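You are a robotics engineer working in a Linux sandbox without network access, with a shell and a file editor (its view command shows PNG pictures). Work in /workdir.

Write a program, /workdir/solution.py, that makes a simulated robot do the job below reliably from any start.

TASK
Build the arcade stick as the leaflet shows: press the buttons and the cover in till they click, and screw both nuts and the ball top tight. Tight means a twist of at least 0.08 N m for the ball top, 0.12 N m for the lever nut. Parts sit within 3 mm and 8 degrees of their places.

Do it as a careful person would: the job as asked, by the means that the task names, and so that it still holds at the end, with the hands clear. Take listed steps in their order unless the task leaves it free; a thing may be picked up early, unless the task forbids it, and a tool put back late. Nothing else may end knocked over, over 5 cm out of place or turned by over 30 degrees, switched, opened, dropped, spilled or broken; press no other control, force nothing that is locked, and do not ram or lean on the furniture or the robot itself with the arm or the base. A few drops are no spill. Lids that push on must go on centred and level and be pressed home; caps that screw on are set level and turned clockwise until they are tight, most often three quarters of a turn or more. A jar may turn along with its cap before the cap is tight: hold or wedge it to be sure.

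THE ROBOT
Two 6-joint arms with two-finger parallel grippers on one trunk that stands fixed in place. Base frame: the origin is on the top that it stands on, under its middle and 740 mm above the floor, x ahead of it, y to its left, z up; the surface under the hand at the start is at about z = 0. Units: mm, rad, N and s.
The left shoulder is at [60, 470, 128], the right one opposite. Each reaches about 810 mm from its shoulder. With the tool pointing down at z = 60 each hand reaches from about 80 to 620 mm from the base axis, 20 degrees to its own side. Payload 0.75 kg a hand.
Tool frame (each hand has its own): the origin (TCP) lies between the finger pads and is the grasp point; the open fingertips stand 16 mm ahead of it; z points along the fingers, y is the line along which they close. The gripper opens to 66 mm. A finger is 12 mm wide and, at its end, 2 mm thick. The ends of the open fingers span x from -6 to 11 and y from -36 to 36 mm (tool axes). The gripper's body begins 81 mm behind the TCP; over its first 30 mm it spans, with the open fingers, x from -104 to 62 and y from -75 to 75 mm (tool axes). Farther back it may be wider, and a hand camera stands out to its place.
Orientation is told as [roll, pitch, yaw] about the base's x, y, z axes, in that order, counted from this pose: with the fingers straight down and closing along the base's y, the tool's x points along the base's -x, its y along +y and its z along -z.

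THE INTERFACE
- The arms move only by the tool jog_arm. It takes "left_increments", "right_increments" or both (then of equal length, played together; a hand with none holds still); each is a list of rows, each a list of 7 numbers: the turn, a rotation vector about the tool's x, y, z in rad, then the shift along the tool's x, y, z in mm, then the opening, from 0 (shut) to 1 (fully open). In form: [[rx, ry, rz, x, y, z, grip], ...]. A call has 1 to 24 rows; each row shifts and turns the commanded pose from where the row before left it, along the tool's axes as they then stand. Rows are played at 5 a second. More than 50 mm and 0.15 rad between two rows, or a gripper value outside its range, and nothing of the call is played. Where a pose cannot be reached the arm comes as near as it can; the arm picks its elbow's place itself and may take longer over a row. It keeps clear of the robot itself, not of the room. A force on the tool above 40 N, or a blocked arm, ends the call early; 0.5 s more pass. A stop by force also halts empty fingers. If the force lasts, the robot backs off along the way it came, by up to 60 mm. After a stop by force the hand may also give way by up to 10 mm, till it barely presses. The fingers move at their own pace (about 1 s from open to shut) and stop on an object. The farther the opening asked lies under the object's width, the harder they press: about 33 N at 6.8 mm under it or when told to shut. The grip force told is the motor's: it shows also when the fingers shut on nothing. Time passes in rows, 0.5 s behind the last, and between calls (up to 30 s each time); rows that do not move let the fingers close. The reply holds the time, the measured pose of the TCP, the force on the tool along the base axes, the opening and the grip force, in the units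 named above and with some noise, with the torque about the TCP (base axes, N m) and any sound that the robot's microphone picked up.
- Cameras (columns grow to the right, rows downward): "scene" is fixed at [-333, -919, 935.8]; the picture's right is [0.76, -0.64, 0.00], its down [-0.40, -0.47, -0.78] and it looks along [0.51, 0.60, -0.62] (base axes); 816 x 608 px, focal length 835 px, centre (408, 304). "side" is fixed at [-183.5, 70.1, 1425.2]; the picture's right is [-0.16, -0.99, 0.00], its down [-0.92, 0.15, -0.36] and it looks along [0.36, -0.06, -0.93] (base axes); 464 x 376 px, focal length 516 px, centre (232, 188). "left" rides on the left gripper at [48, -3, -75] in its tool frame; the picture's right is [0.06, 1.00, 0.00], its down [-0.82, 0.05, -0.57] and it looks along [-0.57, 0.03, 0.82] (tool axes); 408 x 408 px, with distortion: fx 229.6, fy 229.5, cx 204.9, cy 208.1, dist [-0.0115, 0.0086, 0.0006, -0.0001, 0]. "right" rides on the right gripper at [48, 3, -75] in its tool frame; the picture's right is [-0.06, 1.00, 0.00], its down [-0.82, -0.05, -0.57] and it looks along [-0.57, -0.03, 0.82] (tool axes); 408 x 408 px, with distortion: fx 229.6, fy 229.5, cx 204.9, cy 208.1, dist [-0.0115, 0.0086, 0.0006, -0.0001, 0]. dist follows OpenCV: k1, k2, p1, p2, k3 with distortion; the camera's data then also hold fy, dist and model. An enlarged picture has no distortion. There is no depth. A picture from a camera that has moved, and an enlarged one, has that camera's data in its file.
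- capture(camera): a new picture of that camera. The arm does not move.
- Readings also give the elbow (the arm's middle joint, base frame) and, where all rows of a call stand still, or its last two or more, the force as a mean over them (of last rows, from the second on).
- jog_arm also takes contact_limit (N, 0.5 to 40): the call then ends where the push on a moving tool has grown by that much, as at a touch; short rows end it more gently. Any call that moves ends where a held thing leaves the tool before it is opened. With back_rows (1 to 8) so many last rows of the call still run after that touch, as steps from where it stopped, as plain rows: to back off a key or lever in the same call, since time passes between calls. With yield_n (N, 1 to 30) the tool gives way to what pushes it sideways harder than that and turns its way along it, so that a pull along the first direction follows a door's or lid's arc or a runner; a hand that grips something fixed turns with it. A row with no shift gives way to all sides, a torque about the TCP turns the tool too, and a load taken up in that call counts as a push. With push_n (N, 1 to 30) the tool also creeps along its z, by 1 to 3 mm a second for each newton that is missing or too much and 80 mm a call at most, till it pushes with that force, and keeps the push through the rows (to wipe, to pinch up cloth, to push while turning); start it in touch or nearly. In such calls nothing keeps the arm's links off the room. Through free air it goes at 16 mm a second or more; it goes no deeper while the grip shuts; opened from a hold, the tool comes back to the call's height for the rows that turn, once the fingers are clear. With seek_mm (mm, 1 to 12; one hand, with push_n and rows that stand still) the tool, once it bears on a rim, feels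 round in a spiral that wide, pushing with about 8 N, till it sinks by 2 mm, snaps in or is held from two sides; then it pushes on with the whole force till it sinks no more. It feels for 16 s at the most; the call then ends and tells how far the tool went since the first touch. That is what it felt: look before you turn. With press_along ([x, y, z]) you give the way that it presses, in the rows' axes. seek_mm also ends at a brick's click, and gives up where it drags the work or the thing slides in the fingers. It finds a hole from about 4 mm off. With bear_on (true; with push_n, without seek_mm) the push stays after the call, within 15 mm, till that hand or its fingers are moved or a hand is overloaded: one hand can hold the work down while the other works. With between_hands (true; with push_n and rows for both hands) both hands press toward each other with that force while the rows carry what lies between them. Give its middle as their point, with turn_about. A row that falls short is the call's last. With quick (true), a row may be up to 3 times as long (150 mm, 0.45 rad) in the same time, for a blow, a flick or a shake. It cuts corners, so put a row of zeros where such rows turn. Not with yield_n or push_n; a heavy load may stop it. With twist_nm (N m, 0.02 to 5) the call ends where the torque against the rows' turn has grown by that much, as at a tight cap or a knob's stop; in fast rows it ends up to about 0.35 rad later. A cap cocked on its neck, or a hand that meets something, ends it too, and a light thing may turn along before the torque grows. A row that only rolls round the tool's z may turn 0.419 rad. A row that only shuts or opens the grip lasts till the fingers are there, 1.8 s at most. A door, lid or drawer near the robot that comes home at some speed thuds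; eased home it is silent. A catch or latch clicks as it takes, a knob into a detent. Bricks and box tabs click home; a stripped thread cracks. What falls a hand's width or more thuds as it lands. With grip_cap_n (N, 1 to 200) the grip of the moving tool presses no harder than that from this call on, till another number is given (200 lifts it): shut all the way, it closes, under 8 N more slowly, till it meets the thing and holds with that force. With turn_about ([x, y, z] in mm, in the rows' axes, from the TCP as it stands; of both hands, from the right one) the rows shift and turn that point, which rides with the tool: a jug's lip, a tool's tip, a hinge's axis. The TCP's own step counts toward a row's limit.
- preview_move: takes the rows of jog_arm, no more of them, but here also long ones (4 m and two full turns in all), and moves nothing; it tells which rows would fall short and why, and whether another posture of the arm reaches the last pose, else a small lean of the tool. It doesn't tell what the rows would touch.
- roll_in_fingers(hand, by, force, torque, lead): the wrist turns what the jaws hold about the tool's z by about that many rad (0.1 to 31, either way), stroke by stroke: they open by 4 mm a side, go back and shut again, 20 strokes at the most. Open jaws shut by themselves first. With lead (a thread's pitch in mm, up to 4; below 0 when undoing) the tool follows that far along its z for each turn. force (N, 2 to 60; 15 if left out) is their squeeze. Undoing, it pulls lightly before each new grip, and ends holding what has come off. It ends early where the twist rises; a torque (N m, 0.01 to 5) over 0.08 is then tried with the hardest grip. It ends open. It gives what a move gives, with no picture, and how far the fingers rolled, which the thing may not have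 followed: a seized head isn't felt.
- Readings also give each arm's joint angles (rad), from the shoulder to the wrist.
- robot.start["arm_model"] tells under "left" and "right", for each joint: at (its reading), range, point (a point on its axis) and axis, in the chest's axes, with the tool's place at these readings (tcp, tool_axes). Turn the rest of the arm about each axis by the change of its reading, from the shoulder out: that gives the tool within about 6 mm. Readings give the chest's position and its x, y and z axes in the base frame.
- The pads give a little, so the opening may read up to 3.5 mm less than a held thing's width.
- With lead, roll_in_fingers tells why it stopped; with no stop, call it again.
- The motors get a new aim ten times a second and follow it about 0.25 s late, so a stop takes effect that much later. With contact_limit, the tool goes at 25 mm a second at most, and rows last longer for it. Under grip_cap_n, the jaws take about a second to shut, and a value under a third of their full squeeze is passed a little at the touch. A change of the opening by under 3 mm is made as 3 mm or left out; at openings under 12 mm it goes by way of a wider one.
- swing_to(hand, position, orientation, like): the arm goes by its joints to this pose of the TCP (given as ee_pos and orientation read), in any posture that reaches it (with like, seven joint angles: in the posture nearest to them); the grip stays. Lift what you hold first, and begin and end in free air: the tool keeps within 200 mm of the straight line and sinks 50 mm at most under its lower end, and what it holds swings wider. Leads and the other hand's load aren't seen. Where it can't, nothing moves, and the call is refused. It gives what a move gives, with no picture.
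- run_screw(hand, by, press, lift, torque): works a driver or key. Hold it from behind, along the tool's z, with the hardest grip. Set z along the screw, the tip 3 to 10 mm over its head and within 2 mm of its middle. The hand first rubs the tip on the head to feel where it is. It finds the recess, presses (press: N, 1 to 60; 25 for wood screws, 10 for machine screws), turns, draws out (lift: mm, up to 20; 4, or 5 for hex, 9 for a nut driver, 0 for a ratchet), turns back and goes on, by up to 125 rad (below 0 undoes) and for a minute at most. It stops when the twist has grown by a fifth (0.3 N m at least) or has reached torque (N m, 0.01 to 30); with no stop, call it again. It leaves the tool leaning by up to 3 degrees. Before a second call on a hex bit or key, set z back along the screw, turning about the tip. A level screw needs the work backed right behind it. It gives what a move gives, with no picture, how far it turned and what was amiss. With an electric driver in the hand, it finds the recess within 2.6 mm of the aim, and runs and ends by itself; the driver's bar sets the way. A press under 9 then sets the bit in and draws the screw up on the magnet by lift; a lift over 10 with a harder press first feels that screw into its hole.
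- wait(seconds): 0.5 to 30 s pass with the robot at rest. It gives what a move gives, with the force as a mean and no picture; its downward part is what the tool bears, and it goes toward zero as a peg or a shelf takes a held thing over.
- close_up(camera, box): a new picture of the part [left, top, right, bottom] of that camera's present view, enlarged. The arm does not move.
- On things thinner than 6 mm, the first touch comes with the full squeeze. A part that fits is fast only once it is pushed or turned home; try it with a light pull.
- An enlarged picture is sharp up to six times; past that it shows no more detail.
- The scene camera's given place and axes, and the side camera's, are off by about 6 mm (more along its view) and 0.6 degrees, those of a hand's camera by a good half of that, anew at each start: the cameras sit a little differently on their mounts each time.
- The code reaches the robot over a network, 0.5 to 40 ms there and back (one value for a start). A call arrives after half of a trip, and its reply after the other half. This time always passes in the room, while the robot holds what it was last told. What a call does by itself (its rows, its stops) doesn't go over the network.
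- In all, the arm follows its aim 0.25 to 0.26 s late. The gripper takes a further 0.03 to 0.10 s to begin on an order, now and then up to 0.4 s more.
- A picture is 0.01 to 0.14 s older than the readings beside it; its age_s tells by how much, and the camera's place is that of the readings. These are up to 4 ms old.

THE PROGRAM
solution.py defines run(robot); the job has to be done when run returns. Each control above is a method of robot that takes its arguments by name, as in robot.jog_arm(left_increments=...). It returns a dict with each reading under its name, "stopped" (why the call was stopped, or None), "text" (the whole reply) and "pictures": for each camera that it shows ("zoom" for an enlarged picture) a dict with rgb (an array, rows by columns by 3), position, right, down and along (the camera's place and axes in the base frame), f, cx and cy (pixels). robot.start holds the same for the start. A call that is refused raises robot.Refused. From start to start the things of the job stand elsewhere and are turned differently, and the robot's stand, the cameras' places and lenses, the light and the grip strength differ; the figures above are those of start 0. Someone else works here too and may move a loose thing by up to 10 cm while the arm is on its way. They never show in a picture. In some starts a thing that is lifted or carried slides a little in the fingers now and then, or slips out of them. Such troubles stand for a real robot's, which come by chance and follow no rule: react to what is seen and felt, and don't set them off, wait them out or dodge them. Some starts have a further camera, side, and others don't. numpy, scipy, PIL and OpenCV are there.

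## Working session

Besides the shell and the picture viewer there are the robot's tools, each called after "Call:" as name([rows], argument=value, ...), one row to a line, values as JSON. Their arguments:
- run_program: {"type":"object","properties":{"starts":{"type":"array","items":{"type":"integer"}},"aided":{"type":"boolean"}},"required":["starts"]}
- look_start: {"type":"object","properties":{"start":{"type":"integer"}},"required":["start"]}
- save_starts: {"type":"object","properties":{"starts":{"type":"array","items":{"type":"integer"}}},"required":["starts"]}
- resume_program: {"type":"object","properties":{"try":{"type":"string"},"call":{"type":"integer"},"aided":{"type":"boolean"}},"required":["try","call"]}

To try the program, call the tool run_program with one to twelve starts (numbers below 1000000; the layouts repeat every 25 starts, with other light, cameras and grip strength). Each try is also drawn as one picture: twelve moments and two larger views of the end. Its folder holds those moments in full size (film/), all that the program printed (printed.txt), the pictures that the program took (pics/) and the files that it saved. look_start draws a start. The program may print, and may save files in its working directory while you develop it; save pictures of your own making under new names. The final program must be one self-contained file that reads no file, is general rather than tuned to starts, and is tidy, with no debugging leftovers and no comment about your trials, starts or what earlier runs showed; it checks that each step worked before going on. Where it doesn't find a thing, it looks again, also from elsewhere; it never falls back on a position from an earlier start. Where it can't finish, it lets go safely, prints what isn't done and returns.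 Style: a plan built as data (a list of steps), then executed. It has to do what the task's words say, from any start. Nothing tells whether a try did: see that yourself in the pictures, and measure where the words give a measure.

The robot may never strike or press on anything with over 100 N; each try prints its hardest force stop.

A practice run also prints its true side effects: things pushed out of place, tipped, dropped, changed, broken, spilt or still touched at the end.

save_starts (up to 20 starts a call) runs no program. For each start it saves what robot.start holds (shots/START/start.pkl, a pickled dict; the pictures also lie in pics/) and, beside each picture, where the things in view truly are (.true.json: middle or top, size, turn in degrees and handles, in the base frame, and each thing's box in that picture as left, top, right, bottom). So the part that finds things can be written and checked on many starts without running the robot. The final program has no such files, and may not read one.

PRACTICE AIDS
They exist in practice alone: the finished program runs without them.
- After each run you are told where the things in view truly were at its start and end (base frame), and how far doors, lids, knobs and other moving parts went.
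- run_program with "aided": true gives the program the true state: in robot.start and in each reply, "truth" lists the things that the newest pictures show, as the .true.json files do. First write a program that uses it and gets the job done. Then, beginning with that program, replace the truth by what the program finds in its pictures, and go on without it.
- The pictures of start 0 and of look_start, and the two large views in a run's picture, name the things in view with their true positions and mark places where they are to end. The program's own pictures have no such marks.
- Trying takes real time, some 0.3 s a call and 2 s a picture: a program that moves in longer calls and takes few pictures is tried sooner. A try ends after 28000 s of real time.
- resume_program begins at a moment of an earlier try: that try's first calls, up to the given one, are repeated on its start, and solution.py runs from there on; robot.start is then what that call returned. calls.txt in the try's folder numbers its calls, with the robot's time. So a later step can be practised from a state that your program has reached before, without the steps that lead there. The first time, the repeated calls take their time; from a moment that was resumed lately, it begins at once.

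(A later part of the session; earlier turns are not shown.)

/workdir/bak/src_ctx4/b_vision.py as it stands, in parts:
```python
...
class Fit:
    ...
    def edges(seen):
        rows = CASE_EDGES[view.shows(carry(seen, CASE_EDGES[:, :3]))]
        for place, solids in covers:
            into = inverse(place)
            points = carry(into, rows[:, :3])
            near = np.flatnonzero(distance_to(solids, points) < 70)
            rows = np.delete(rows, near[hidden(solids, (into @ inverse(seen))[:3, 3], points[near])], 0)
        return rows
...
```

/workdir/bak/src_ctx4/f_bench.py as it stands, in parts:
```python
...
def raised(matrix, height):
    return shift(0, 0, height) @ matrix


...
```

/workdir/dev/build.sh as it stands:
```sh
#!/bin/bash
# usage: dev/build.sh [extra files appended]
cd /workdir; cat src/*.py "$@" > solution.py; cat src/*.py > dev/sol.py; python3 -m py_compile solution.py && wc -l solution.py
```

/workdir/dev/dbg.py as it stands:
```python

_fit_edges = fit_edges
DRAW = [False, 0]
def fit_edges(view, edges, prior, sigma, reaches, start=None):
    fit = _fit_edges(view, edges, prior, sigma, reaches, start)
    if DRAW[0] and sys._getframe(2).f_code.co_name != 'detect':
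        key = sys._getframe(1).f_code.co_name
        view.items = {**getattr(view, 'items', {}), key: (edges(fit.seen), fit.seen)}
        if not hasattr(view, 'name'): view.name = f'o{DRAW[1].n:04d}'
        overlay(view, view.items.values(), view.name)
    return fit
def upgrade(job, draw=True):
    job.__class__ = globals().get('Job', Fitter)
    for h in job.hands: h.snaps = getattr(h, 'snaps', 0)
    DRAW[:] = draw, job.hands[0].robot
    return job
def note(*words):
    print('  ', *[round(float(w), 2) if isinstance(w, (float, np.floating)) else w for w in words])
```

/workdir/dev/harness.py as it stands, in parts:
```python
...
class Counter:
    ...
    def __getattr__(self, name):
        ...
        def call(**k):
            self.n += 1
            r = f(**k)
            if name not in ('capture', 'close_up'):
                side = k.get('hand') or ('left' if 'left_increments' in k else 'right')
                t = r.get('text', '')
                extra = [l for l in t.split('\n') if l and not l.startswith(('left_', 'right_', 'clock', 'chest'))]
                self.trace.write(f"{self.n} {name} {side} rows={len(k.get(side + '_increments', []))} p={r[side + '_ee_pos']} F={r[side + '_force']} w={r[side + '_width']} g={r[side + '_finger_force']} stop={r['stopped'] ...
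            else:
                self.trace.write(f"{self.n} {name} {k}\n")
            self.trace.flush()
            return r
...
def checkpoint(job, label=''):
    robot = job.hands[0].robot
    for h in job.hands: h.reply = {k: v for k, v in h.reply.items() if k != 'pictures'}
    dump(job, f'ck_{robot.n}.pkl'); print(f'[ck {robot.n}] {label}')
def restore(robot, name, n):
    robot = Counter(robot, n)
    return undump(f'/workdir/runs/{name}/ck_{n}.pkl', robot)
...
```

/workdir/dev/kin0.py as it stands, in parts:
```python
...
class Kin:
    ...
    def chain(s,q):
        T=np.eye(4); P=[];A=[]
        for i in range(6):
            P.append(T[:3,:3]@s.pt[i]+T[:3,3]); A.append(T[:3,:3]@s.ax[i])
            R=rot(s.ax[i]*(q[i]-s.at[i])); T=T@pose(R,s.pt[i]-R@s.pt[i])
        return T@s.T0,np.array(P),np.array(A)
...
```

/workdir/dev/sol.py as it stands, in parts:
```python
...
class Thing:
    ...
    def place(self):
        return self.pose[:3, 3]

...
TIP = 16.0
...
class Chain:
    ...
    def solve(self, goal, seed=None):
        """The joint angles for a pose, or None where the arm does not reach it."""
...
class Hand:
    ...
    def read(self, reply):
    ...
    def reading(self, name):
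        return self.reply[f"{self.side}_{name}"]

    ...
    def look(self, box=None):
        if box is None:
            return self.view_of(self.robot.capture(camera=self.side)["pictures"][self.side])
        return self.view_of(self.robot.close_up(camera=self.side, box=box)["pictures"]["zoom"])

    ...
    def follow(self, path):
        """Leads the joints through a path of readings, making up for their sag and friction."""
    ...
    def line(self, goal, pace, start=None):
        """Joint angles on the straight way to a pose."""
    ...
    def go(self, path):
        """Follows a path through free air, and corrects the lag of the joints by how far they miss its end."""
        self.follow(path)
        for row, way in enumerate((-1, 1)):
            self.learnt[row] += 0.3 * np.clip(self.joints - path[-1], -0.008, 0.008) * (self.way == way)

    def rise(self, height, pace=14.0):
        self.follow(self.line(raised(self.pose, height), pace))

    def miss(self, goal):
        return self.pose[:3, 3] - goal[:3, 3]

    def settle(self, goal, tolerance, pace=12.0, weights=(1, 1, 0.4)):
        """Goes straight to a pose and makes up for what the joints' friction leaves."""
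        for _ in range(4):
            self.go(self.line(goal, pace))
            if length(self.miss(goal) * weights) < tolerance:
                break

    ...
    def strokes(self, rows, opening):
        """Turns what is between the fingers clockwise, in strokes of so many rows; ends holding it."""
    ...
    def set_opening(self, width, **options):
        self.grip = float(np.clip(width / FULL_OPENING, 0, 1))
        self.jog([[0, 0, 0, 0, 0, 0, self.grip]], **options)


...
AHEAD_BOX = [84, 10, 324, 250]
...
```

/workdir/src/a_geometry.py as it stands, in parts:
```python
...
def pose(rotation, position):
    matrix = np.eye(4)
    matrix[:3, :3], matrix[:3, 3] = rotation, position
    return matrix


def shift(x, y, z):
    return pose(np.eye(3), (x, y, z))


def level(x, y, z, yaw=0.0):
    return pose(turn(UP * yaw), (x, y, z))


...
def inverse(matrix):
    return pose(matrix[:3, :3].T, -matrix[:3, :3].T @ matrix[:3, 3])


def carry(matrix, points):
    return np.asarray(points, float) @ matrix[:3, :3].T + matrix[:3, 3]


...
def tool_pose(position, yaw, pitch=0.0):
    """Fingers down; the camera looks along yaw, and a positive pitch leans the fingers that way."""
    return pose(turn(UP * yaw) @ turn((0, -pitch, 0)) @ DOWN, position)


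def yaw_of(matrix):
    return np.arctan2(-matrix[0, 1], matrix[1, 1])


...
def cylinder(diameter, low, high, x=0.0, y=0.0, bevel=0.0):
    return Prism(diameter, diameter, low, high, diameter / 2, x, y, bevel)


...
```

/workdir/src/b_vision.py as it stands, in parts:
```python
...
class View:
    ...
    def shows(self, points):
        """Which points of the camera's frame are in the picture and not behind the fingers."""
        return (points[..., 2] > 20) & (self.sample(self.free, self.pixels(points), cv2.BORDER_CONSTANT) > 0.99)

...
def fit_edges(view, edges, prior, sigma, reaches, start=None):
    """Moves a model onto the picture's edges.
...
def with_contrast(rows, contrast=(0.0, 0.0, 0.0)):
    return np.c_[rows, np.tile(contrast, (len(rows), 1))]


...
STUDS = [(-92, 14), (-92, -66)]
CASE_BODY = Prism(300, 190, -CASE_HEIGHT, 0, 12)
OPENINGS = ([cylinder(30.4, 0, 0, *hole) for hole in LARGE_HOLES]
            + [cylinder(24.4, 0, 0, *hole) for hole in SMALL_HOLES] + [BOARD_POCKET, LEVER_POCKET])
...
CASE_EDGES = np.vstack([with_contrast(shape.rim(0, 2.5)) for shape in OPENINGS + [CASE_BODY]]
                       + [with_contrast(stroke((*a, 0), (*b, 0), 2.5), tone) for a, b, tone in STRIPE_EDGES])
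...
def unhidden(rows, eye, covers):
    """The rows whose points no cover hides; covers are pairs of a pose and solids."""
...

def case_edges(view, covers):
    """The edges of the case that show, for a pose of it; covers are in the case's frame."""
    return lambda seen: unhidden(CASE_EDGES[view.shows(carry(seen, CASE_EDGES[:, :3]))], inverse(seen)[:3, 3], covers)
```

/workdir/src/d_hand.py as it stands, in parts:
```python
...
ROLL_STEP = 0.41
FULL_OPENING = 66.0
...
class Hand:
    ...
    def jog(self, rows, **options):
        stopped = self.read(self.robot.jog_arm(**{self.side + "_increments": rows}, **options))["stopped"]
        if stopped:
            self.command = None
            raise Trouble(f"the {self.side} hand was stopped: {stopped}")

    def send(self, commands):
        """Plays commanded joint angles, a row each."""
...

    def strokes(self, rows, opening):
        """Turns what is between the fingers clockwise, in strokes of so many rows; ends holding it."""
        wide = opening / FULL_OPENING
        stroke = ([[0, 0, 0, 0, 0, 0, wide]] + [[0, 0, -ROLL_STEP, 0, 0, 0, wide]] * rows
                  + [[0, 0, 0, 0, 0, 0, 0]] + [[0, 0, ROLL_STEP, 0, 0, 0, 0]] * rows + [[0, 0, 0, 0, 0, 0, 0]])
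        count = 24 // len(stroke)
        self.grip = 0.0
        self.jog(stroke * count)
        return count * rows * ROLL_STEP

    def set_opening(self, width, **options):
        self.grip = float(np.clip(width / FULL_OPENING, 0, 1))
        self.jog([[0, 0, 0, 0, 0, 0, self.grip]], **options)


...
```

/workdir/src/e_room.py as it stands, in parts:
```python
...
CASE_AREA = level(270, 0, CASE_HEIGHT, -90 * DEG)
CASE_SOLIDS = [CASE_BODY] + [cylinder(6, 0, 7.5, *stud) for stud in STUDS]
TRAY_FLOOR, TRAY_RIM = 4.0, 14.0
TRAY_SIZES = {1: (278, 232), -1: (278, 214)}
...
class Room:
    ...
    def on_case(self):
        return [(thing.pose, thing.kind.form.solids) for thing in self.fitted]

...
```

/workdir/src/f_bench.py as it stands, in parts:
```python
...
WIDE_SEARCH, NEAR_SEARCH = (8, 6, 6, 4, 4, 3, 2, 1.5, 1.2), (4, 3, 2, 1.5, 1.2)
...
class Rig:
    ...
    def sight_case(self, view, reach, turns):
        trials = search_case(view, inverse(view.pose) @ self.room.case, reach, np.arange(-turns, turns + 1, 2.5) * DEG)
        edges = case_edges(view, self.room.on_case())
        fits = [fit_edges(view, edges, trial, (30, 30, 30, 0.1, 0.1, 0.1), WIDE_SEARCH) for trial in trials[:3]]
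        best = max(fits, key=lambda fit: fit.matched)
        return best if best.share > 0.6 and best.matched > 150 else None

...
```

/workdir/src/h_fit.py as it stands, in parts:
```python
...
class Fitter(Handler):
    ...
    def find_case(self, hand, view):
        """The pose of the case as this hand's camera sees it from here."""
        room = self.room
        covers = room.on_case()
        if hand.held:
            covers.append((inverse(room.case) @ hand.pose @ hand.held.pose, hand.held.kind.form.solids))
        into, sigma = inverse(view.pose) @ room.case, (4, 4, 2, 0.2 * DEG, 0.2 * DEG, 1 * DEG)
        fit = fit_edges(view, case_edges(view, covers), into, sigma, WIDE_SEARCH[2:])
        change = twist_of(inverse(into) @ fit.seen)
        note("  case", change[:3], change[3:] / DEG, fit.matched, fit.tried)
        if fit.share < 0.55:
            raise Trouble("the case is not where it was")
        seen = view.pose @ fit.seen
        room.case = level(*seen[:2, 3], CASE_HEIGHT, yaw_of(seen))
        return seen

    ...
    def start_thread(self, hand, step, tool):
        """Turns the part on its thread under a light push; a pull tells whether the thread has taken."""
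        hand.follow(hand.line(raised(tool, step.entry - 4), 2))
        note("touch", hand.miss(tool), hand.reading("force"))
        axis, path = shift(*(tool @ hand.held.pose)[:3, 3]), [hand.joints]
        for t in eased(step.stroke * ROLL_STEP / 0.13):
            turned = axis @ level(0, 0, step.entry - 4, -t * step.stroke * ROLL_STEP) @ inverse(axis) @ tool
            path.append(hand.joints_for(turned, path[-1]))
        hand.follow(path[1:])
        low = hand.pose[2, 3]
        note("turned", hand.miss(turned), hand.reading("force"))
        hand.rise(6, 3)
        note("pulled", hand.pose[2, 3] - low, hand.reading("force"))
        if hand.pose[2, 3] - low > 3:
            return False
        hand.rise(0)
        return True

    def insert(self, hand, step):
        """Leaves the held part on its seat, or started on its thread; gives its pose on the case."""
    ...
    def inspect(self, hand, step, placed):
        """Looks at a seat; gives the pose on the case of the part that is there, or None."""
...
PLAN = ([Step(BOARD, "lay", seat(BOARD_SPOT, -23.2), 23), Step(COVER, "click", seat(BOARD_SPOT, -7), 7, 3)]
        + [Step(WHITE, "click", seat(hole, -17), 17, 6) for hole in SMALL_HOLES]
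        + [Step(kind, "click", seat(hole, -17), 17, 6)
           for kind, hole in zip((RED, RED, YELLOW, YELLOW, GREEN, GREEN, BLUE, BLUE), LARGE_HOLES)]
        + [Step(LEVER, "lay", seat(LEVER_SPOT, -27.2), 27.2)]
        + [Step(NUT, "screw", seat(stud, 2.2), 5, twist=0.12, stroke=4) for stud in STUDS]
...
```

View /workdir/v/a.png

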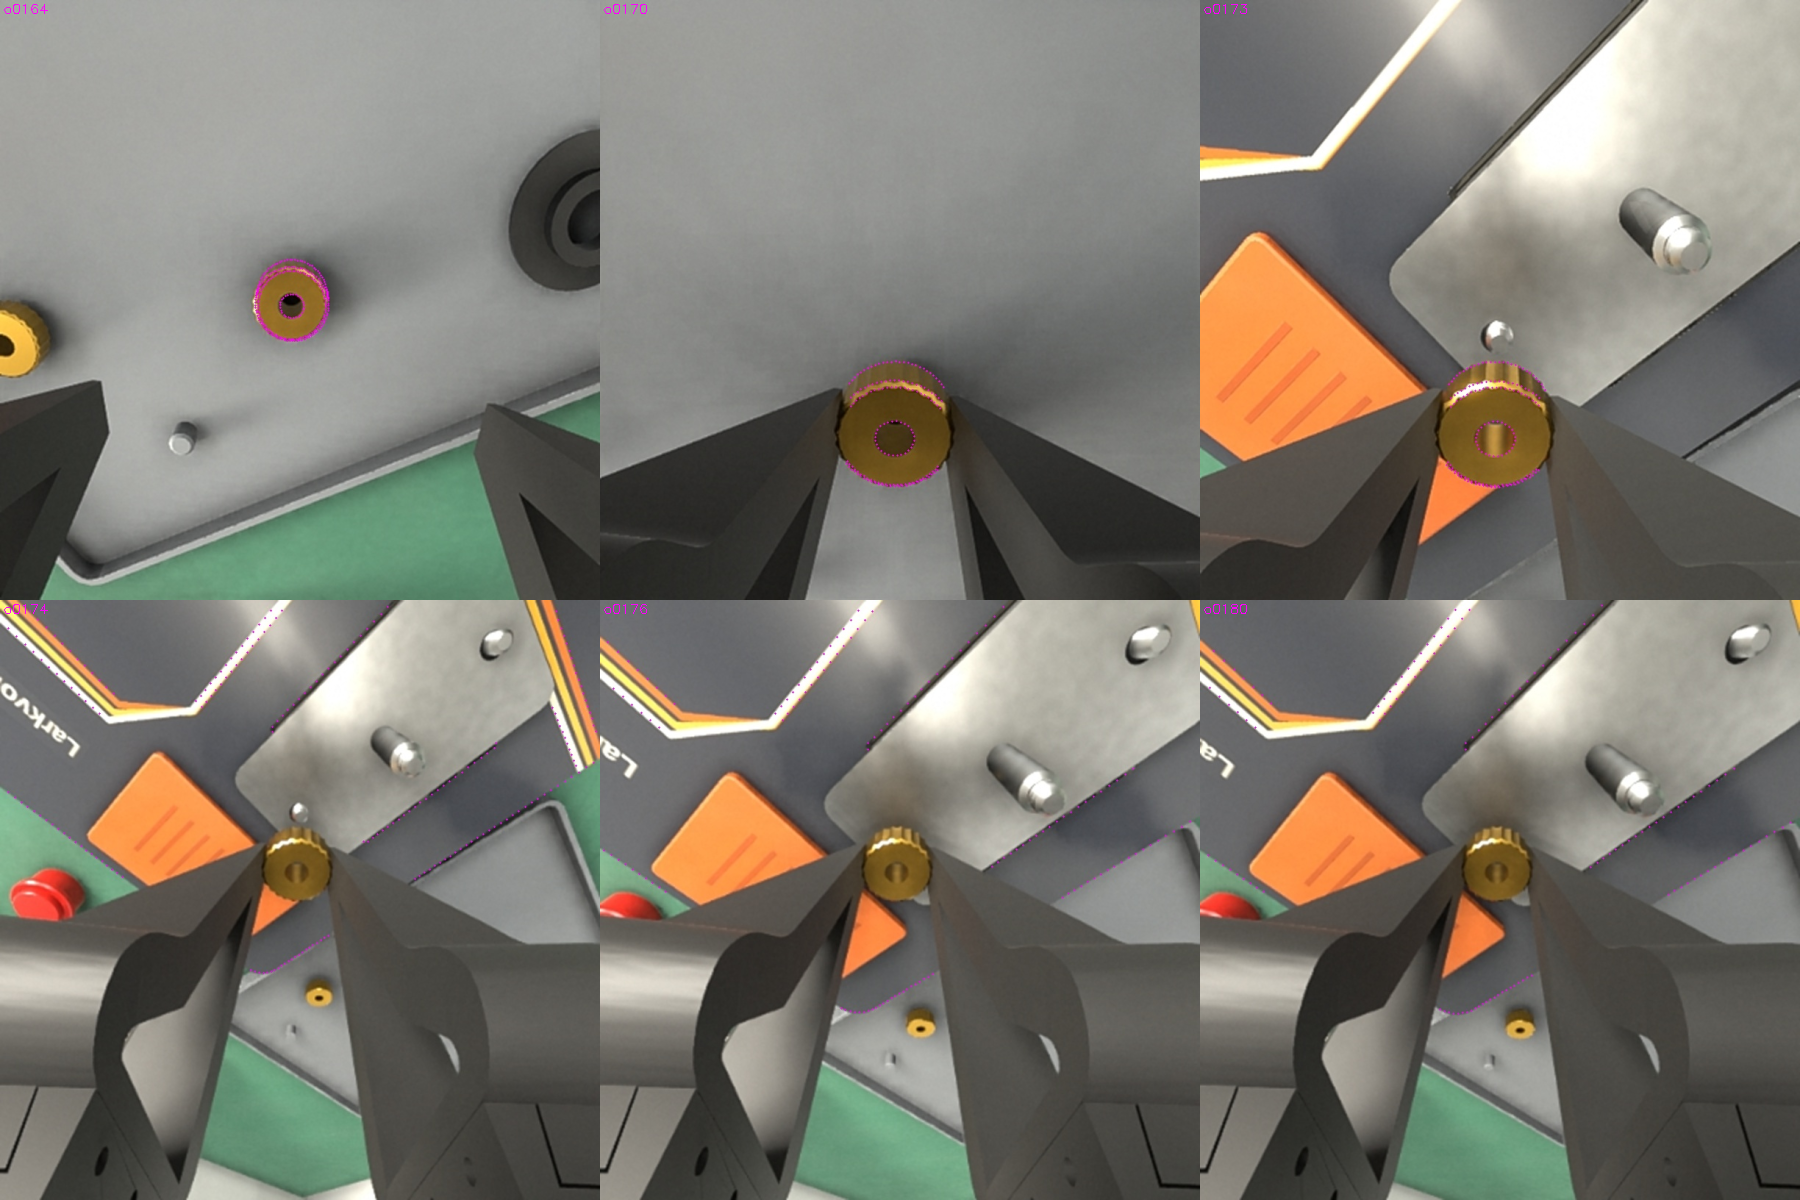

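```bash
cd /workdir
python3 - <<'EOF'
p='src/b_vision.py'; s=open(p).read()
a=s.index("def case_edges(view")
s=s[:a]+'''def fit_case(view, prior, sigma, reaches, fitted, covers=()):
    """Fits the case with the parts on it; covers are what else hides it, in its frame."""
    eye = inverse(prior)[:3, 3]
    rows = [CASE_EDGES] + [with_contrast(stud.edges(eye, 1.5)) for stud in CASE_SOLIDS[1:]]
    for thing in fitted:
        own = thing.kind.form.edges(carry(inverse(thing.pose), eye), 4)
        own = np.c_[carry(thing.pose, own[:, :3]), own[:, 3:] @ thing.pose[:3, :3].T]
        rows.append(with_contrast(own[own[:, 2] > 0.5]))
    rows = np.vstack(rows)
    covers = [(np.eye(4), CASE_SOLIDS[1:]), *covers] + [(thing.pose, thing.kind.form.solids) for thing in fitted]
    rows = unhidden(rows[view.shows(carry(prior, rows[:, :3]))], eye, covers)
    return fit_edges(view, lambda seen: rows[view.shows(carry(seen, rows[:, :3]))], prior, sigma, reaches)
'''
s=s.replace("OPENINGS = (","CASE_SOLIDS = [CASE_BODY] + [cylinder(6.1, 0, 7.4, *stud, bevel=1.05) for stud in STUDS]\nOPENINGS = (",1)
open(p,'w').write(s)
p='src/e_room.py'; s=open(p).read()
s=s.replace("CASE_SOLIDS = [CASE_BODY] + [cylinder(6, 0, 7.5, *stud) for stud in STUDS]\n","")
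open(p,'w').write(s)
p='src/f_bench.py'; s=open(p).read()
s=s.replace('''        edges = case_edges(view, self.room.on_case())
        fits = [fit_edges(view, edges, trial, (30, 30, 30, 0.1, 0.1, 0.1), WIDE_SEARCH) for trial in trials[:3]]''','''        fits = [fit_case(view, trial, (30, 30, 30, 0.1, 0.1, 0.1), WIDE_SEARCH, self.room.fitted) for trial in trials[:3]]''')
open(p,'w').write(s)
p='src/h_fit.py'; s=open(p).read()
s=s.replace('''        covers = room.on_case()
        if hand.held:
            covers.append((inverse(room.case) @ hand.pose @ hand.held.pose, hand.held.kind.form.solids))
        into, sigma''','''        covers = [(inverse(room.case) @ hand.pose @ hand.held.pose, hand.held.kind.form.solids)] if hand.held else []
        into, sigma''')
s=s.replace("fit = fit_edges(view, case_edges(view, covers), into, sigma, WIDE_SEARCH[2:])","fit = fit_case(view, into, sigma, WIDE_SEARCH[2:], room.fitted, covers)")
s=s.replace('''        low = hand.pose[2, 3]
        note("turned", hand.miss(turned), hand.reading("force"))
        hand.rise(6, 3)
        note("pulled", hand.pose[2, 3] - low, hand.reading("force"))
        if hand.pose[2, 3] - low > 3:
            return False
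        hand.rise(0)
        return True
''','''        low = hand.pose
        note("turned", hand.miss(turned), hand.reading("force"))
        for pull in (2.0, 4.0, 7.0):
            hand.follow(hand.line(raised(low, pull), 2))
            note("pulled", hand.miss(low), hand.reading("force"))
            if hand.reading("force")[2] < -8:
                hand.follow(hand.line(low, 2))
                return True
        return False
''')
s=s.replace("fit.share < 0.55","fit.share < 0.45")
open(p,'w').write(s)
EOF
cat > dev/x7.py <<'EOF'
def run(robot):
    job = upgrade(restore(robot, '025_start0', 171))
    L, R = job.hands; room = job.room; robot = L.robot
    step = PLAN[14]; hand = L
    placed = job.insert(hand, step); last = hand.pose
    job.inspect(hand, step, placed); checkpoint(job, 'engaged')
    case = job.find_case(hand, hand.look())
    tool = tool_pose(carry(case @ placed, (0, 0, 6 + TIP)), yaw_of(last))
    hand.grip = 27 / 66
    hand.go(hand.line(raised(tool, 22), 10)); hand.settle(raised(tool, 16), 0.8); hand.follow(hand.line(tool, 4)); print(hand.miss(tool))
    hand.set_opening(0, grip_cap_n=8); checkpoint(job, 'at nut')
    total = 0; lag0 = None
    for k in range(16):
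        t = time.time(); c = hand.reply['clock']
        total += hand.strokes(4, 26.5)
        lag = (hand.joints - hand.chain.solve(hand.command, hand.joints))[5] * 1000
        print(robot.n, round(total / 6.283, 2), hand.miss(tool), 'lag', round(lag), 'F', hand.reading('force'), 'T', hand.reading('wrist_torque')[2], hand.width, hand.reading('finger_force'), round(hand.reply['clock'] - c, 1), [l for l in hand.reply['text'].split('\n') if l.startswith('heard')])
        checkpoint(job) if k > 5 else None
        if abs(lag) > 12: break
EOF
sed -i "s/; print(f'\[ck {robot.n}\] {label}')/; label and print(f'[ck {robot.n}] {label}')/" dev/harness.py
dev/build.sh dev/harness.py dev/dbg.py dev/x7.py
```

```text
1701 solution.py
```

Call:
resume_program(try="025_start0", call=171)

```text
start 0: the program ran to its end; ended at 323 s after 29 calls; force stops 0; side effects: stick lever is still touched; stick nut is still touched; picture: runs/026_start0/film.png
truly, at the start (base frame, mm): arcade stick case middle [252.0, -15.0, 29.0], turned -89.0 degrees; lever unit middle [278.0, 341.0, 39.0], turned -19.0 degrees; shaft sleeve middle [131.0, 324.0, 16.0], turned 77.0 degrees; dust disc middle [397.0, 357.0, 9.0], turned 13.0 degrees; encoder board middle [589.0, 285.0, 7.0], turned 24.0 degrees; large push button middle [284.0, -310.0, 17.0], turned -90.0 degrees; large push button middle [424.0, 29.0, 13.0], turned -159.0 degrees; large push button middle [233.0, -511.0, 13.0], turned -64.0 degrees; large push button middle [442.0, -487.0, 13.0], turned -73.0 degrees; large push button middle [270.0, -382.0, 17.0], turned -151.0 degrees; large push button middle [346.0, -310.0, 17.0], turned -90.0 degrees; large push button middle [411.0, -180.0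, 13.0], turned -135.0 degrees; large push button middle [423.0, -329.0, 17.0], turned 91.0 degrees; small push button middle [124.0, -200.0, 13.0], turned 149.0 degrees; small push button middle [284.0, -248.0, 17.0], turned -90.0 degrees; small push button middle [211.0, -312.0, 17.0], turned -130.0 degrees
truly, at the end (base frame, mm): arcade stick case middle [251.0, -14.0, 29.0], turned -89.0 degrees; lever unit middle [224.0, 77.0, 58.0], turned 91.0 degrees; shaft sleeve middle [131.0, 324.0, 16.0], turned 77.0 degrees; dust disc middle [397.0, 357.0, 9.0], turned 13.0 degrees; large push button middle [284.0, -310.0, 17.0], turned -90.0 degrees; large push button middle [424.0, 29.0, 13.0], turned -159.0 degrees; large push button middle [233.0, -511.0, 13.0], turned -64.0 degrees; large push button middle [442.0, -487.0, 13.0], turned -73.0 degrees; large push button middle [270.0, -382.0, 17.0], turned -151.0 degrees; large push button middle [346.0, -310.0, 17.0], turned -90.0 degrees; large push button middle [411.0, -180.0, 13.0], turned -135.0 degrees; large push button middle [423.0, -329.0, 17.0], turned 91.0 degrees; small push button middle [124.0, -200.0, 13.0], turned 149.0 degrees; small push button middle [284.0, -248.0, 17.0], turned -90.0 degrees; small push button middle [211.0, -312.0, 17.0], turned -130.0 degrees; bay cover middle [312.0, 69.0, 49.0], turned -89.0 degrees
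     tipped  [ 0.22 -0.28 -0.2 ] [-1.35 -0.12 -0.  ] 133 161
     in hand [-0.    0.05 -0.18] [-0.01 -0.   -0.  ] 130 159 w 18.3
   held [ 3.1   0.27 21.15]
     case [ 0.21 -0.5  -0.07] [-0.02  0.03 -0.1 ] 243 433
     case [ 0.22  0.29 -0.69] [-0.02  0.06 -0.18] 164 323
   off [ 0.02 -1.75  5.14]
     case [-0.21 -0.01 -0.76] [-0.03  0.03 -0.05] 173 318
   off [ 1.2  -0.43  3.79]
     case [ 0.28 -0.04 -0.64] [-0.04  0.04  0.04] 160 320
   off [ 0.29 -0.5   3.48]
   touch [0.05 0.62 4.03] [-2.0, 4.5, 17.3]
   turned [ 0.5  -1.03  2.68] [-2.8, 4.4, 0.6]
   pulled [-0.4   0.11  0.51] [-1.5, 1.3, -13.8]
     case [-0.18  0.47 -0.27] [-0.24 -0.1   0.4 ] 429 743
   seated [-0.62 -0.32  3.55 -0.04  0.01  0.  ] 169 267
[ck 189] engaged
     case [-0.12  0.14 -0.35] [-0.18 -0.06  0.04] 424 748
[-0.37  0.17  0.46]
[ck 196] at nut
197 0.52 [-0.35 -1.06 -3.72] lag 7 F [1.6, -2.9, 0.6] T 0.03 18.0 8.5 7.5 []
198 1.04 [-1.16 -0.18 -5.47] lag 11 F [0.4, -2.4, -0.9] T 0.05 18.0 8.6 7.5 []
199 1.57 [-1.68  0.21 -5.64] lag 10 F [-0.2, -2.3, 0.0] T 0.04 18.0 9.1 7.9 []
200 2.09 [-2.17  0.72 -5.74] lag 14 F [1.0, -2.3, 4.0] T 0.04 18.0 8.5 7.7 []
```

```bash
cd /workdir && python3 - <<'EOF'
p='src/d_hand.py'; s=open(p).read()
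a=s.index("    def strokes("); b=s.index("    def set_opening(")
s=s[:a]+'''    def strokes(self, rows, opening, place):
        """Turns what is between the fingers clockwise in strokes of so many rows, and keeps the tool at a place.

        Gives the angle turned, and ends holding the thing.
        """
        wide = opening / FULL_OPENING
        stroke = ([[0, 0, 0, 0, 0, 0, wide]] + [[0, 0, -ROLL_STEP, 0, 0, 0, wide]] * rows
                  + [[0, 0, 0, 0, 0, 0, 0]] + [[0, 0, ROLL_STEP, 0, 0, 0, 0]] * rows + [[0, 0, 0, 0, 0, 0, 0]])
        count = 24 // len(stroke)
        nudge = np.clip(0.6 * carry(inverse(self.pose), place), -2, 2)
        self.command, self.grip = self.command @ shift(*nudge), 0.0
        self.jog([[0, 0, 0, *nudge.tolist(), 0]] + stroke * count)
        return count * rows * ROLL_STEP

    def relax(self):
        """Takes the make-up for friction out of the command, so that the arm does not creep on."""
        self.way = np.zeros(6)
        self.send([self.joints - self.lag(self.joints, self.way)])

'''+s[b:]
open(p,'w').write(s)
EOF
cat > dev/x7.py <<'EOF'
def run(robot):
    job = upgrade(restore(robot, '026_start0', 196))
    L, R = job.hands; room = job.room; robot = L.robot
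    step = PLAN[14]; hand = L
    tool = shift(0.37, -0.17, -0.46) @ hand.pose
    hand.relax()
    total = 0
    for k in range(16):
        t = time.time(); c = hand.reply['clock']
        total += hand.strokes(4, 26.5, tool[:3, 3])
        lag = (hand.joints - hand.chain.solve(hand.command, hand.joints))[5] * 1000
        print(robot.n, round(total / 6.283, 2), hand.miss(tool), 'lag', round(lag), 'F', hand.reading('force'), 'T', hand.reading('wrist_torque')[2], hand.width, hand.reading('finger_force'), round(hand.reply['clock'] - c, 1), [l for l in hand.reply['text'].split('\n') if l.startswith('heard')])
        checkpoint(job) if k > 4 else None
        if abs(hand.reading('wrist_torque')[2]) > 0.12: break
    for cap in (8, 12, 16):
        hand.set_opening(0, grip_cap_n=cap); hand.strokes(4, 26.5, tool[:3, 3])
        lag = (hand.joints - hand.chain.solve(hand.command, hand.joints))[5] * 1000
        print(cap, hand.miss(tool), 'lag', round(lag), 'F', hand.reading('force'), 'T', hand.reading('wrist_torque')[2], hand.width, hand.reading('finger_force'), [l for l in hand.reply['text'].split('\n') if l.startswith('heard')])
        hand.read(robot.wait(seconds=1)); print('   T', hand.reading('wrist_torque')[2], round((hand.joints - hand.chain.solve(hand.command, hand.joints))[5] * 1000))
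EOF
dev/build.sh dev/harness.py dev/dbg.py dev/x7.py
```

```text
1710 solution.py
```

Call:
resume_program(try="026_start0", call=196)

```text
start 0: the program crashed; ended at 403 s after 15 calls; force stops 0; side effects: none; picture: runs/027_start0/film.png
truly, at the start (base frame, mm): arcade stick case middle [252.0, -15.0, 29.0], turned -89.0 degrees; lever unit middle [278.0, 341.0, 39.0], turned -19.0 degrees; shaft sleeve middle [131.0, 324.0, 16.0], turned 77.0 degrees; dust disc middle [397.0, 357.0, 9.0], turned 13.0 degrees; encoder board middle [589.0, 285.0, 7.0], turned 24.0 degrees; large push button middle [284.0, -310.0, 17.0], turned -90.0 degrees; large push button middle [424.0, 29.0, 13.0], turned -159.0 degrees; large push button middle [233.0, -511.0, 13.0], turned -64.0 degrees; large push button middle [442.0, -487.0, 13.0], turned -73.0 degrees; large push button middle [270.0, -382.0, 17.0], turned -151.0 degrees; large push button middle [346.0, -310.0, 17.0], turned -90.0 degrees; large push button middle [411.0, -180.0, 13.0], turned -135.0 degrees; large push button middle [423.0, -329.0, 17.0], turned 91.0 degrees; small push button middle [124.0, -200.0, 13.0], turned 149.0 degrees; small push button middle [284.0, -248.0, 17.0], turned -90.0 degrees; small push button middle [211.0, -312.0, 17.0], turned -130.0 degrees
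truly, at the end (base frame, mm): arcade stick case middle [255.0, -16.0, 29.0], turned -90.0 degrees; lever unit middle [230.0, 76.0, 58.0], turned 90.0 degrees; shaft sleeve middle [131.0, 324.0, 16.0], turned 77.0 degrees; dust disc middle [397.0, 357.0, 9.0], turned 13.0 degrees; large push button middle [284.0, -310.0, 17.0], turned -90.0 degrees; large push button middle [424.0, 29.0, 13.0], turned -159.0 degrees; large push button middle [233.0, -511.0, 13.0], turned -64.0 degrees; large push button middle [442.0, -487.0, 13.0], turned -73.0 degrees; large push button middle [270.0, -382.0, 17.0], turned -151.0 degrees; large push button middle [346.0, -310.0, 17.0], turned -90.0 degrees; large push button middle [411.0, -180.0, 13.0], turned -135.0 degrees; large push button middle [423.0, -329.0, 17.0], turned 91.0 degrees; small push button middle [124.0, -200.0, 13.0], turned 149.0 degrees; small push button middle [284.0, -248.0, 17.0], turned -90.0 degrees; small push button middle [211.0, -312.0, 17.0], turned -130.0 degrees; bay cover middle [317.0, 66.0, 49.0], turned -90.0 degrees
198 0.52 [ 0.22 -0.24  0.94] lag 10 F [-0.8, -0.4, 0.7] T 0.04 18.0 9.3 7.7 []
199 1.04 [-0.07  0.17  0.94] lag 18 F [-1.4, -0.7, 0.0] T 0.02 18.0 8.0 7.5 []
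200 1.57 [-0.07  0.07  0.63] lag 15 F [1.6, -2.5, 0.7] T 0.05 18.0 8.7 7.9 []
201 2.09 [ 0.24 -0.22  1.12] lag 15 F [1.8, -2.3, 2.1] T 0.02 18.0 8.3 8.0 []
202 2.61 [ 0.34 -0.43  0.11] lag 5 F [-0.2, -0.8, -0.7] T -0.01 18.0 8.7 7.5 []
203 3.13 [ 0.03 -0.03  0.03] lag 13 F [-1.1, 1.7, -0.6] T 0.02 18.0 8.3 7.5 []
204 3.65 [ 0.24 -0.35 -0.69] lag 7 F [-1.1, -0.8, -1.0] T 0.05 18.0 9.2 7.7 []
205 4.18 [ 0.43 -0.44 -0.29] lag 14 F [2.4, -3.9, -0.2] T 0.02 18.0 8.4 7.9 []
206 4.7 [ 0.44 -0.54 -0.1 ] lag 12 F [1.7, -3.2, 0.5] T 0.02 18.0 8.5 7.5 []
207 5.22 [-0.99  0.94 -0.25] lag 11 F [1.0, -1.7, -0.1] T 0.06 19.1 8.0 8.5 []
208 5.74 [-0.07 -0.24  1.02] lag 12 F [2.1, -1.8, 1.7] T 0.06 19.4 5.5 8.0 []
209 6.26 [-1.39  1.04  0.67] lag 13 F [-2.8, 2.9, -0.2] T 0.05 18.8 5.4 7.7 []
210 6.79 [-0.71  1.85  1.19] lag 9 F [-3.9, 8.3, -0.4] T -0.02 16.2 5.9 8.4 []
Traceback (most recent call last):
  File "solution.py", line 1701, in run
    total += hand.strokes(4, 26.5, tool[:3, 3])
             ~~~~~~~~~~~~^^^^^^^^^^^^^^^^^^^^^^
  File "solution.py", line 981, in strokes
    self.jog([[0, 0, 0, *nudge.tolist(), 0]] + stroke * count)
    ~~~~~~~~^^^^^^^^^^^^^^^^^^^^^^^^^^^^^^^^^^^^^^^^^^^^^^^^^^
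  File "solution.py", line 886, in jog
    raise Trouble(f"the {self.side} hand was stopped: {stopped}")
<run_path>.Trouble: the left hand was stopped: stopped in row 21 (left hand): the held thing left the tool; the commanded pose is now the measured one
```

```bash
cd /workdir && cat > dev/x7.py <<'EOF'
def run(robot):
    job = upgrade(restore(robot, '027_start0', 206))
    L, R = job.hands; room = job.room; robot = L.robot; hand = L
    place = hand.pose[:3, 3]
    def say(k):
        lag = (hand.joints - hand.chain.solve(hand.command, hand.joints))[5] * 1000
        print(k, hand.pose[:3, 3] - place, 'q', round(hand.joints[5], 3), 'lag', round(lag), 'F', hand.reading('force'), 'T', hand.reading('wrist_torque')[2], hand.width, hand.reading('finger_force'), [l for l in hand.reply['text'].split('\n') if l.startswith(('heard', 'stopped'))])
    w = 26.5 / 66
    hand.jog([[0, 0, 0, 0, 0, 0, w]] + [[0, 0, -.41, 0, 0, 0, w]] * 4 + [[0] * 7], grip_cap_n=200); hand.command = hand.command @ level(0, 0, 0, -1.64); say('closed')
    turned = 0
    for k in range(40):
        T = abs(hand.reading('wrist_torque')[2])
        d = 0.1 if T < 0.07 else 0.02
        hand.jog([[0, 0, d / 2, 0, 0, 0, 0]] * 2); hand.command = hand.command @ level(0, 0, 0, d); turned += d; say(round(turned, 2))
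        if abs(hand.reading('wrist_torque')[2]) > 0.4: break
    hand.read(robot.wait(seconds=2)); say('wait')
EOF
dev/build.sh dev/harness.py dev/dbg.py dev/x7.py
```

```text
1707 solution.py
```

Call:
resume_program(try="027_start0", call=206)

```text
start 0: the program ran to its end; ended at 404 s after 42 calls; force stops 0; side effects: stick nut is still touched; picture: runs/028_start0/film.png
truly, at the start (base frame, mm): arcade stick case middle [252.0, -15.0, 29.0], turned -89.0 degrees; lever unit middle [278.0, 341.0, 39.0], turned -19.0 degrees; shaft sleeve middle [131.0, 324.0, 16.0], turned 77.0 degrees; dust disc middle [397.0, 357.0, 9.0], turned 13.0 degrees; encoder board middle [589.0, 285.0, 7.0], turned 24.0 degrees; large push button middle [284.0, -310.0, 17.0], turned -90.0 degrees; large push button middle [424.0, 29.0, 13.0], turned -159.0 degrees; large push button middle [233.0, -511.0, 13.0], turned -64.0 degrees; large push button middle [442.0, -487.0, 13.0], turned -73.0 degrees; large push button middle [270.0, -382.0, 17.0], turned -151.0 degrees; large push button middle [346.0, -310.0, 17.0], turned -90.0 degrees; large push button middle [411.0, -180.0, 13.0], turned -135.0 degrees; large push button middle [423.0, -329.0, 17.0], turned 91.0 degrees; small push button middle [124.0, -200.0, 13.0], turned 149.0 degrees; small push button middle [284.0, -248.0, 17.0], turned -90.0 degrees; small push button middle [211.0, -312.0, 17.0], turned -130.0 degrees
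truly, at the end (base frame, mm): arcade stick case middle [252.0, -15.0, 29.0], turned -89.0 degrees; lever unit middle [225.0, 77.0, 58.0], turned 91.0 degrees; shaft sleeve middle [131.0, 324.0, 16.0], turned 77.0 degrees; dust disc middle [397.0, 357.0, 9.0], turned 13.0 degrees; large push button middle [284.0, -310.0, 17.0], turned -90.0 degrees; large push button middle [424.0, 29.0, 13.0], turned -159.0 degrees; large push button middle [233.0, -511.0, 13.0], turned -64.0 degrees; large push button middle [442.0, -487.0, 13.0], turned -73.0 degrees; large push button middle [270.0, -382.0, 17.0], turned -151.0 degrees; large push button middle [346.0, -310.0, 17.0], turned -90.0 degrees; large push button middle [411.0, -180.0, 13.0], turned -135.0 degrees; large push button middle [423.0, -329.0, 17.0], turned 91.0 degrees; small push button middle [124.0, -200.0, 13.0], turned 149.0 degrees; small push button middle [284.0, -248.0, 17.0], turned -90.0 degrees; small push button middle [211.0, -312.0, 17.0], turned -130.0 degrees; bay cover middle [312.0, 68.0, 49.0], turned -89.0 degrees
 q 0.966 lag 10 F [2.5, -4.0, -0.1] T 0.03 17.4 33.3 []
1.1 [0.4  0.1  0.01] q 0.868 lag 12 F [2.7, -5.2, 0.2] T 0.06 17.4 33.0 []
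1.2 [ 0.3  -0.    0.01] q 0.763 lag 8 F [1.5, -5.1, -0.2] T 0.05 17.4 32.8 []
1.3 [ 0.3 -0.   0. ] q 0.668 lag 12 F [2.7, -3.9, -0.9] T 0.05 17.4 33.3 []
1.4 [ 0.3 -0.1 -0. ] q 0.563 lag 7 F [3.7, -5.3, -0.7] T 0.05 17.4 32.3 []
1.5 [ 0.21 -0.19  0.  ] q 0.471 lag 15 F [2.0, -2.8, -0.5] T 0.02 17.4 32.9 []
1.6 [ 0.1  -0.19  0.01] q 0.37 lag 15 F [1.9, -2.6, 0.0] T 0.04 17.4 33.5 []
1.7 [ 0.11 -0.29  0.01] q 0.27 lag 14 F [2.9, -3.2, -1.4] T 0.0 17.4 33.4 []
1.8 [ 0.01 -0.29 -0.09] q 0.166 lag 11 F [2.3, -3.4, 0.8] T 0.01 17.4 33.0 []
1.9 [ 0.   -0.3  -0.09] q 0.067 lag 11 F [2.4, -2.7, 0.1] T 0.02 17.4 32.8 []
2.0 [-0.1  -0.31 -0.08] q -0.034 lag 10 F [2.1, -4.5, 0.4] T 0.04 17.4 33.2 []
2.1 [-0.29 -0.19 -0.09] q -0.127 lag 17 F [1.2, -3.3, 0.5] T 0.03 17.4 32.4 []
2.2 [-0.3  -0.2  -0.08] q -0.229 lag 15 F [3.1, -5.6, 0.4] T 0.0 17.4 33.0 []
2.3 [-0.39 -0.3  -0.09] q -0.329 lag 15 F [1.4, -3.7, 0.2] T 0.05 17.4 33.1 []
2.4 [-0.5  -0.21 -0.08] q -0.435 lag 9 F [2.5, -3.2, -0.5] T -0.01 17.4 32.7 []
2.5 [-0.5  -0.2  -0.08] q -0.529 lag 15 F [0.9, -1.5, -1.8] T 0.02 17.4 33.0 []
2.6 [-0.5  -0.2  -0.18] q -0.63 lag 14 F [0.7, 0.9, 0.5] T 0.0 17.4 33.3 []
2.7 [-0.6  -0.2  -0.18] q -0.728 lag 16 F [0.9, -0.2, 0.7] T 0.06 17.4 32.9 []
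2.8 [-0.69 -0.2  -0.18] q -0.829 lag 15 F [1.0, -1.0, -0.4] T 0.09 17.4 33.0 []
2.82 [-0.7  -0.2  -0.17] q -0.839 lag 25 F [1.9, -3.4, 1.7] T 0.14 17.4 32.8 []
2.84 [-0.7  -0.21 -0.17] q -0.864 lag 19 F [0.2, -1.3, 0.1] T 0.1 17.4 33.0 []
2.86 [-0.7  -0.21 -0.17] q -0.882 lag 22 F [2.8, -4.9, 5.0] T 0.17 17.4 33.1 []
2.88 [-0.7  -0.1  -0.18] q -0.904 lag 19 F [1.4, -3.5, 0.1] T 0.17 17.4 32.7 []
2.9 [-0.7  -0.1  -0.17] q -0.921 lag 22 F [2.3, -4.8, 0.6] T 0.15 17.4 33.1 []
2.92 [-0.71 -0.11 -0.17] q -0.943 lag 21 F [0.5, -1.3, -0.5] T 0.15 17.4 33.3 []
2.94 [-0.71 -0.01 -0.17] q -0.958 lag 26 F [0.5, -2.3, -1.2] T 0.18 17.4 33.3 []
2.96 [-0.7  -0.   -0.18] q -0.977 lag 27 F [0.0, -0.7, 0.4] T 0.17 17.4 32.7 []
2.98 [-0.71 -0.02 -0.17] q -1.003 lag 21 F [1.7, -1.6, -0.2] T 0.18 17.4 32.9 []
3.0 [-0.7  -0.01 -0.07] q -1.023 lag 21 F [1.0, -2.1, -0.7] T 0.18 17.4 33.1 []
3.02 [-0.71  0.09 -0.07] q -1.036 lag 27 F [2.5, -4.3, -0.3] T 0.22 17.4 33.3 []
3.04 [-0.7   0.1  -0.17] q -1.05 lag 33 F [1.0, -4.0, 2.7] T 0.25 17.4 32.8 []
wait [-0.7   0.1  -0.19] q -1.058 lag 25 F [0.6, -3.0, 0.9] T 0.15 17.4 32.8 []
```

```bash
cd /workdir
python3 - <<'EOF'
p='dev/harness.py'; s=open(p).read()
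s=s.replace("            r = f(**k)\n","            t0 = time.time(); r = f(**k); dt = time.time() - t0; gap = t0 - self.__dict__.get('last', t0); self.last = time.time()\n            self.trace.write(f'[{gap:.1f}+{dt:.1f}s c={r.get(\"clock\")}] ')\n")
open(p,'w').write(s)
EOF
cat > dev/x7.py <<'EOF'
def run(robot):
    job = upgrade(restore(robot, '027_start0', 206))
    L, R = job.hands; room = job.room; robot = L.robot; hand = L
    place = hand.pose[:3, 3]
    def say(k):
        print(k, hand.pose[:3, 3] - place, 'q', round(hand.joints[5], 3), 'F', hand.reading('force'), 'T', hand.reading('wrist_torque')[2], hand.width, hand.reading('finger_force'), [l for l in hand.reply['text'].split('\n') if l.startswith(('heard', 'stopped'))])
    w = 26.5 / 66
    for k in range(4):
        r = hand.read(robot.jog_arm(left_increments=[[0, 0, 0, 0, 0, 0, w]] + [[0, 0, -.41, 0, 0, 0, w]] * 4 + [[0] * 7] + [[0, 0, .41, 0, 0, 0, 0]] * 4, grip_cap_n=200, twist_nm=0.08)); say('stroke')
        if r['stopped']: break
    hand.read(robot.wait(seconds=1)); say('wait')
    for k in range(14):
        hand.jog([[0, 0, 0.03, 0, 0, 0, 0]] * 2); say(k)
        if abs(hand.reading('wrist_torque')[2]) > 0.75: break
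    L.look(); L.look(AHEAD_BOX)
EOF
dev/build.sh dev/harness.py dev/dbg.py dev/x7.py
```

```text
1707 solution.py
```

Call:
resume_program(try="027_start0", call=206)

```text
start 0: the program ran to its end; ended at 384 s after 19 calls; force stops 0; side effects: stick nut is still touched; picture: runs/029_start0/film.png
truly, at the start (base frame, mm): arcade stick case middle [252.0, -15.0, 29.0], turned -89.0 degrees; lever unit middle [278.0, 341.0, 39.0], turned -19.0 degrees; shaft sleeve middle [131.0, 324.0, 16.0], turned 77.0 degrees; dust disc middle [397.0, 357.0, 9.0], turned 13.0 degrees; encoder board middle [589.0, 285.0, 7.0], turned 24.0 degrees; large push button middle [284.0, -310.0, 17.0], turned -90.0 degrees; large push button middle [424.0, 29.0, 13.0], turned -159.0 degrees; large push button middle [233.0, -511.0, 13.0], turned -64.0 degrees; large push button middle [442.0, -487.0, 13.0], turned -73.0 degrees; large push button middle [270.0, -382.0, 17.0], turned -151.0 degrees; large push button middle [346.0, -310.0, 17.0], turned -90.0 degrees; large push button middle [411.0, -180.0, 13.0], turned -135.0 degrees; large push button middle [423.0, -329.0, 17.0], turned 91.0 degrees; small push button middle [124.0, -200.0, 13.0], turned 149.0 degrees; small push button middle [284.0, -248.0, 17.0], turned -90.0 degrees; small push button middle [211.0, -312.0, 17.0], turned -130.0 degrees
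truly, at the end (base frame, mm): arcade stick case middle [252.0, -15.0, 29.0], turned -89.0 degrees; lever unit middle [225.0, 77.0, 58.0], turned 91.0 degrees; shaft sleeve middle [131.0, 324.0, 16.0], turned 77.0 degrees; dust disc middle [397.0, 357.0, 9.0], turned 13.0 degrees; large push button middle [284.0, -310.0, 17.0], turned -90.0 degrees; large push button middle [424.0, 29.0, 13.0], turned -159.0 degrees; large push button middle [233.0, -511.0, 13.0], turned -64.0 degrees; large push button middle [442.0, -487.0, 13.0], turned -73.0 degrees; large push button middle [270.0, -382.0, 17.0], turned -151.0 degrees; large push button middle [346.0, -310.0, 17.0], turned -90.0 degrees; large push button middle [411.0, -180.0, 13.0], turned -135.0 degrees; large push button middle [423.0, -329.0, 17.0], turned 91.0 degrees; small push button middle [124.0, -200.0, 13.0], turned 149.0 degrees; small push button middle [284.0, -248.0, 17.0], turned -90.0 degrees; small push button middle [211.0, -312.0, 17.0], turned -130.0 degrees; bay cover middle [312.0, 68.0, 49.0], turned -89.0 degrees
stroke [ 0.1 -0.1  0. ] q 0.328 F [1.5, -3.0, -0.6] T 0.03 17.4 33.2 []
stroke [-0.73  0.88  0.25] q 0.441 F [-1.7, 1.7, 0.7] T -0.22 17.4 33.3 ['stopped in row 10 (left hand): the torque grew by the amount asked; the commanded pose is now the measured one']
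wait [-0.82  0.88  0.25] q 0.448 F [-0.5, 1.9, -0.2] T -0.17 17.4 32.7 []
0 [-0.62  0.69  0.23] q 0.419 F [-0.2, 0.8, 0.7] T 0.21 17.4 33.2 []
1 [-0.62  0.58  0.23] q 0.367 F [0.5, -0.4, 4.1] T 0.31 17.7 32.8 []
2 [-0.83  0.77  0.25] q 0.308 F [0.2, -1.1, 3.2] T 0.34 17.7 33.1 []
3 [-0.93  1.08  0.25] q 0.248 F [-2.9, 2.9, -0.7] T 0.38 18.0 32.7 []
4 [-1.05  1.36  0.16] q 0.185 F [-3.2, 3.0, 4.2] T 0.34 18.3 33.2 []
5 [-1.35  1.56 -0.13] q 0.124 F [-0.9, 0.2, 6.9] T 0.35 18.6 33.1 []
6 [-1.46  2.05 -0.21] q 0.065 F [-3.4, 5.7, 6.3] T 0.35 18.6 32.8 []
7 [-1.37  2.66 -0.01] q -0.002 F [-1.8, 2.6, 8.9] T 0.16 18.6 32.9 []
8 [-1.37  3.37 -0.03] q -0.063 F [-2.9, 5.0, 5.8] T 0.11 18.3 32.5 []
9 [-1.08  4.17  0.08] q -0.127 F [-2.7, 7.1, 2.4] T 0.11 17.7 33.2 []
10 [-0.89  4.48  0.08] q -0.184 F [-4.5, 12.1, 6.2] T 0.18 17.4 33.2 []
11 [-0.8   4.97  0.1 ] q -0.243 F [-4.2, 10.8, 5.3] T 0.22 17.1 32.9 []
12 [-0.71  5.68  0.09] q -0.299 F [-3.5, 10.5, 5.1] T 0.25 17.1 33.3 []
13 [-0.62  6.07  0.11] q -0.355 F [-2.9, 11.0, 2.8] T 0.29 17.1 33.5 []
```

```bash
cut -c1-60 /workdir/runs/029_start0/trace.txt
```

```text
[0.0+5.8s c=365.4] 207 jog_arm left rows=10 p=[262.1, 70.0, 
[0.0+6.5s c=369.0] 208 jog_arm left rows=10 p=[261.3, 71.0, 
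[0.0+3.4s c=370.5] 209 wait right rows=0 p=[325.5, -401.7, 2
[0.0+2.3s c=371.5] 210 jog_arm left rows=2 p=[261.4, 70.8, 6
[0.0+2.2s c=372.4] 211 jog_arm left rows=2 p=[261.4, 70.7, 6
[0.0+2.2s c=373.3] 212 jog_arm left rows=2 p=[261.2, 70.9, 6
[0.0+2.6s c=374.3] 213 jog_arm left rows=2 p=[261.1, 71.2, 6
[0.0+2.1s c=375.2] 214 jog_arm left rows=2 p=[261.0, 71.5, 6
[0.0+2.2s c=376.2] 215 jog_arm left rows=2 p=[260.7, 71.7, 6
[0.0+2.3s c=377.1] 216 jog_arm left rows=2 p=[260.6, 72.2, 6
[0.0+2.3s c=378.0] 217 jog_arm left rows=2 p=[260.7, 72.8, 6
[0.0+2.4s c=378.9] 218 jog_arm left rows=2 p=[260.7, 73.5, 6
[0.0+2.1s c=379.8] 219 jog_arm left rows=2 p=[261.0, 74.3, 6
[0.0+2.1s c=380.7] 220 jog_arm left rows=2 p=[261.2, 74.6, 6
[0.0+2.3s c=381.7] 221 jog_arm left rows=2 p=[261.3, 75.1, 6
[0.0+2.1s c=382.6] 222 jog_arm left rows=2 p=[261.4, 75.8, 6
[0.0+2.4s c=383.5] 223 jog_arm left rows=2 p=[261.5, 76.2, 6
[0.0+0.5s c=None] 224 capture {'camera': 'left'}
[0.0+0.4s c=None] 225 close_up {'camera': 'left', 'box': [84
```

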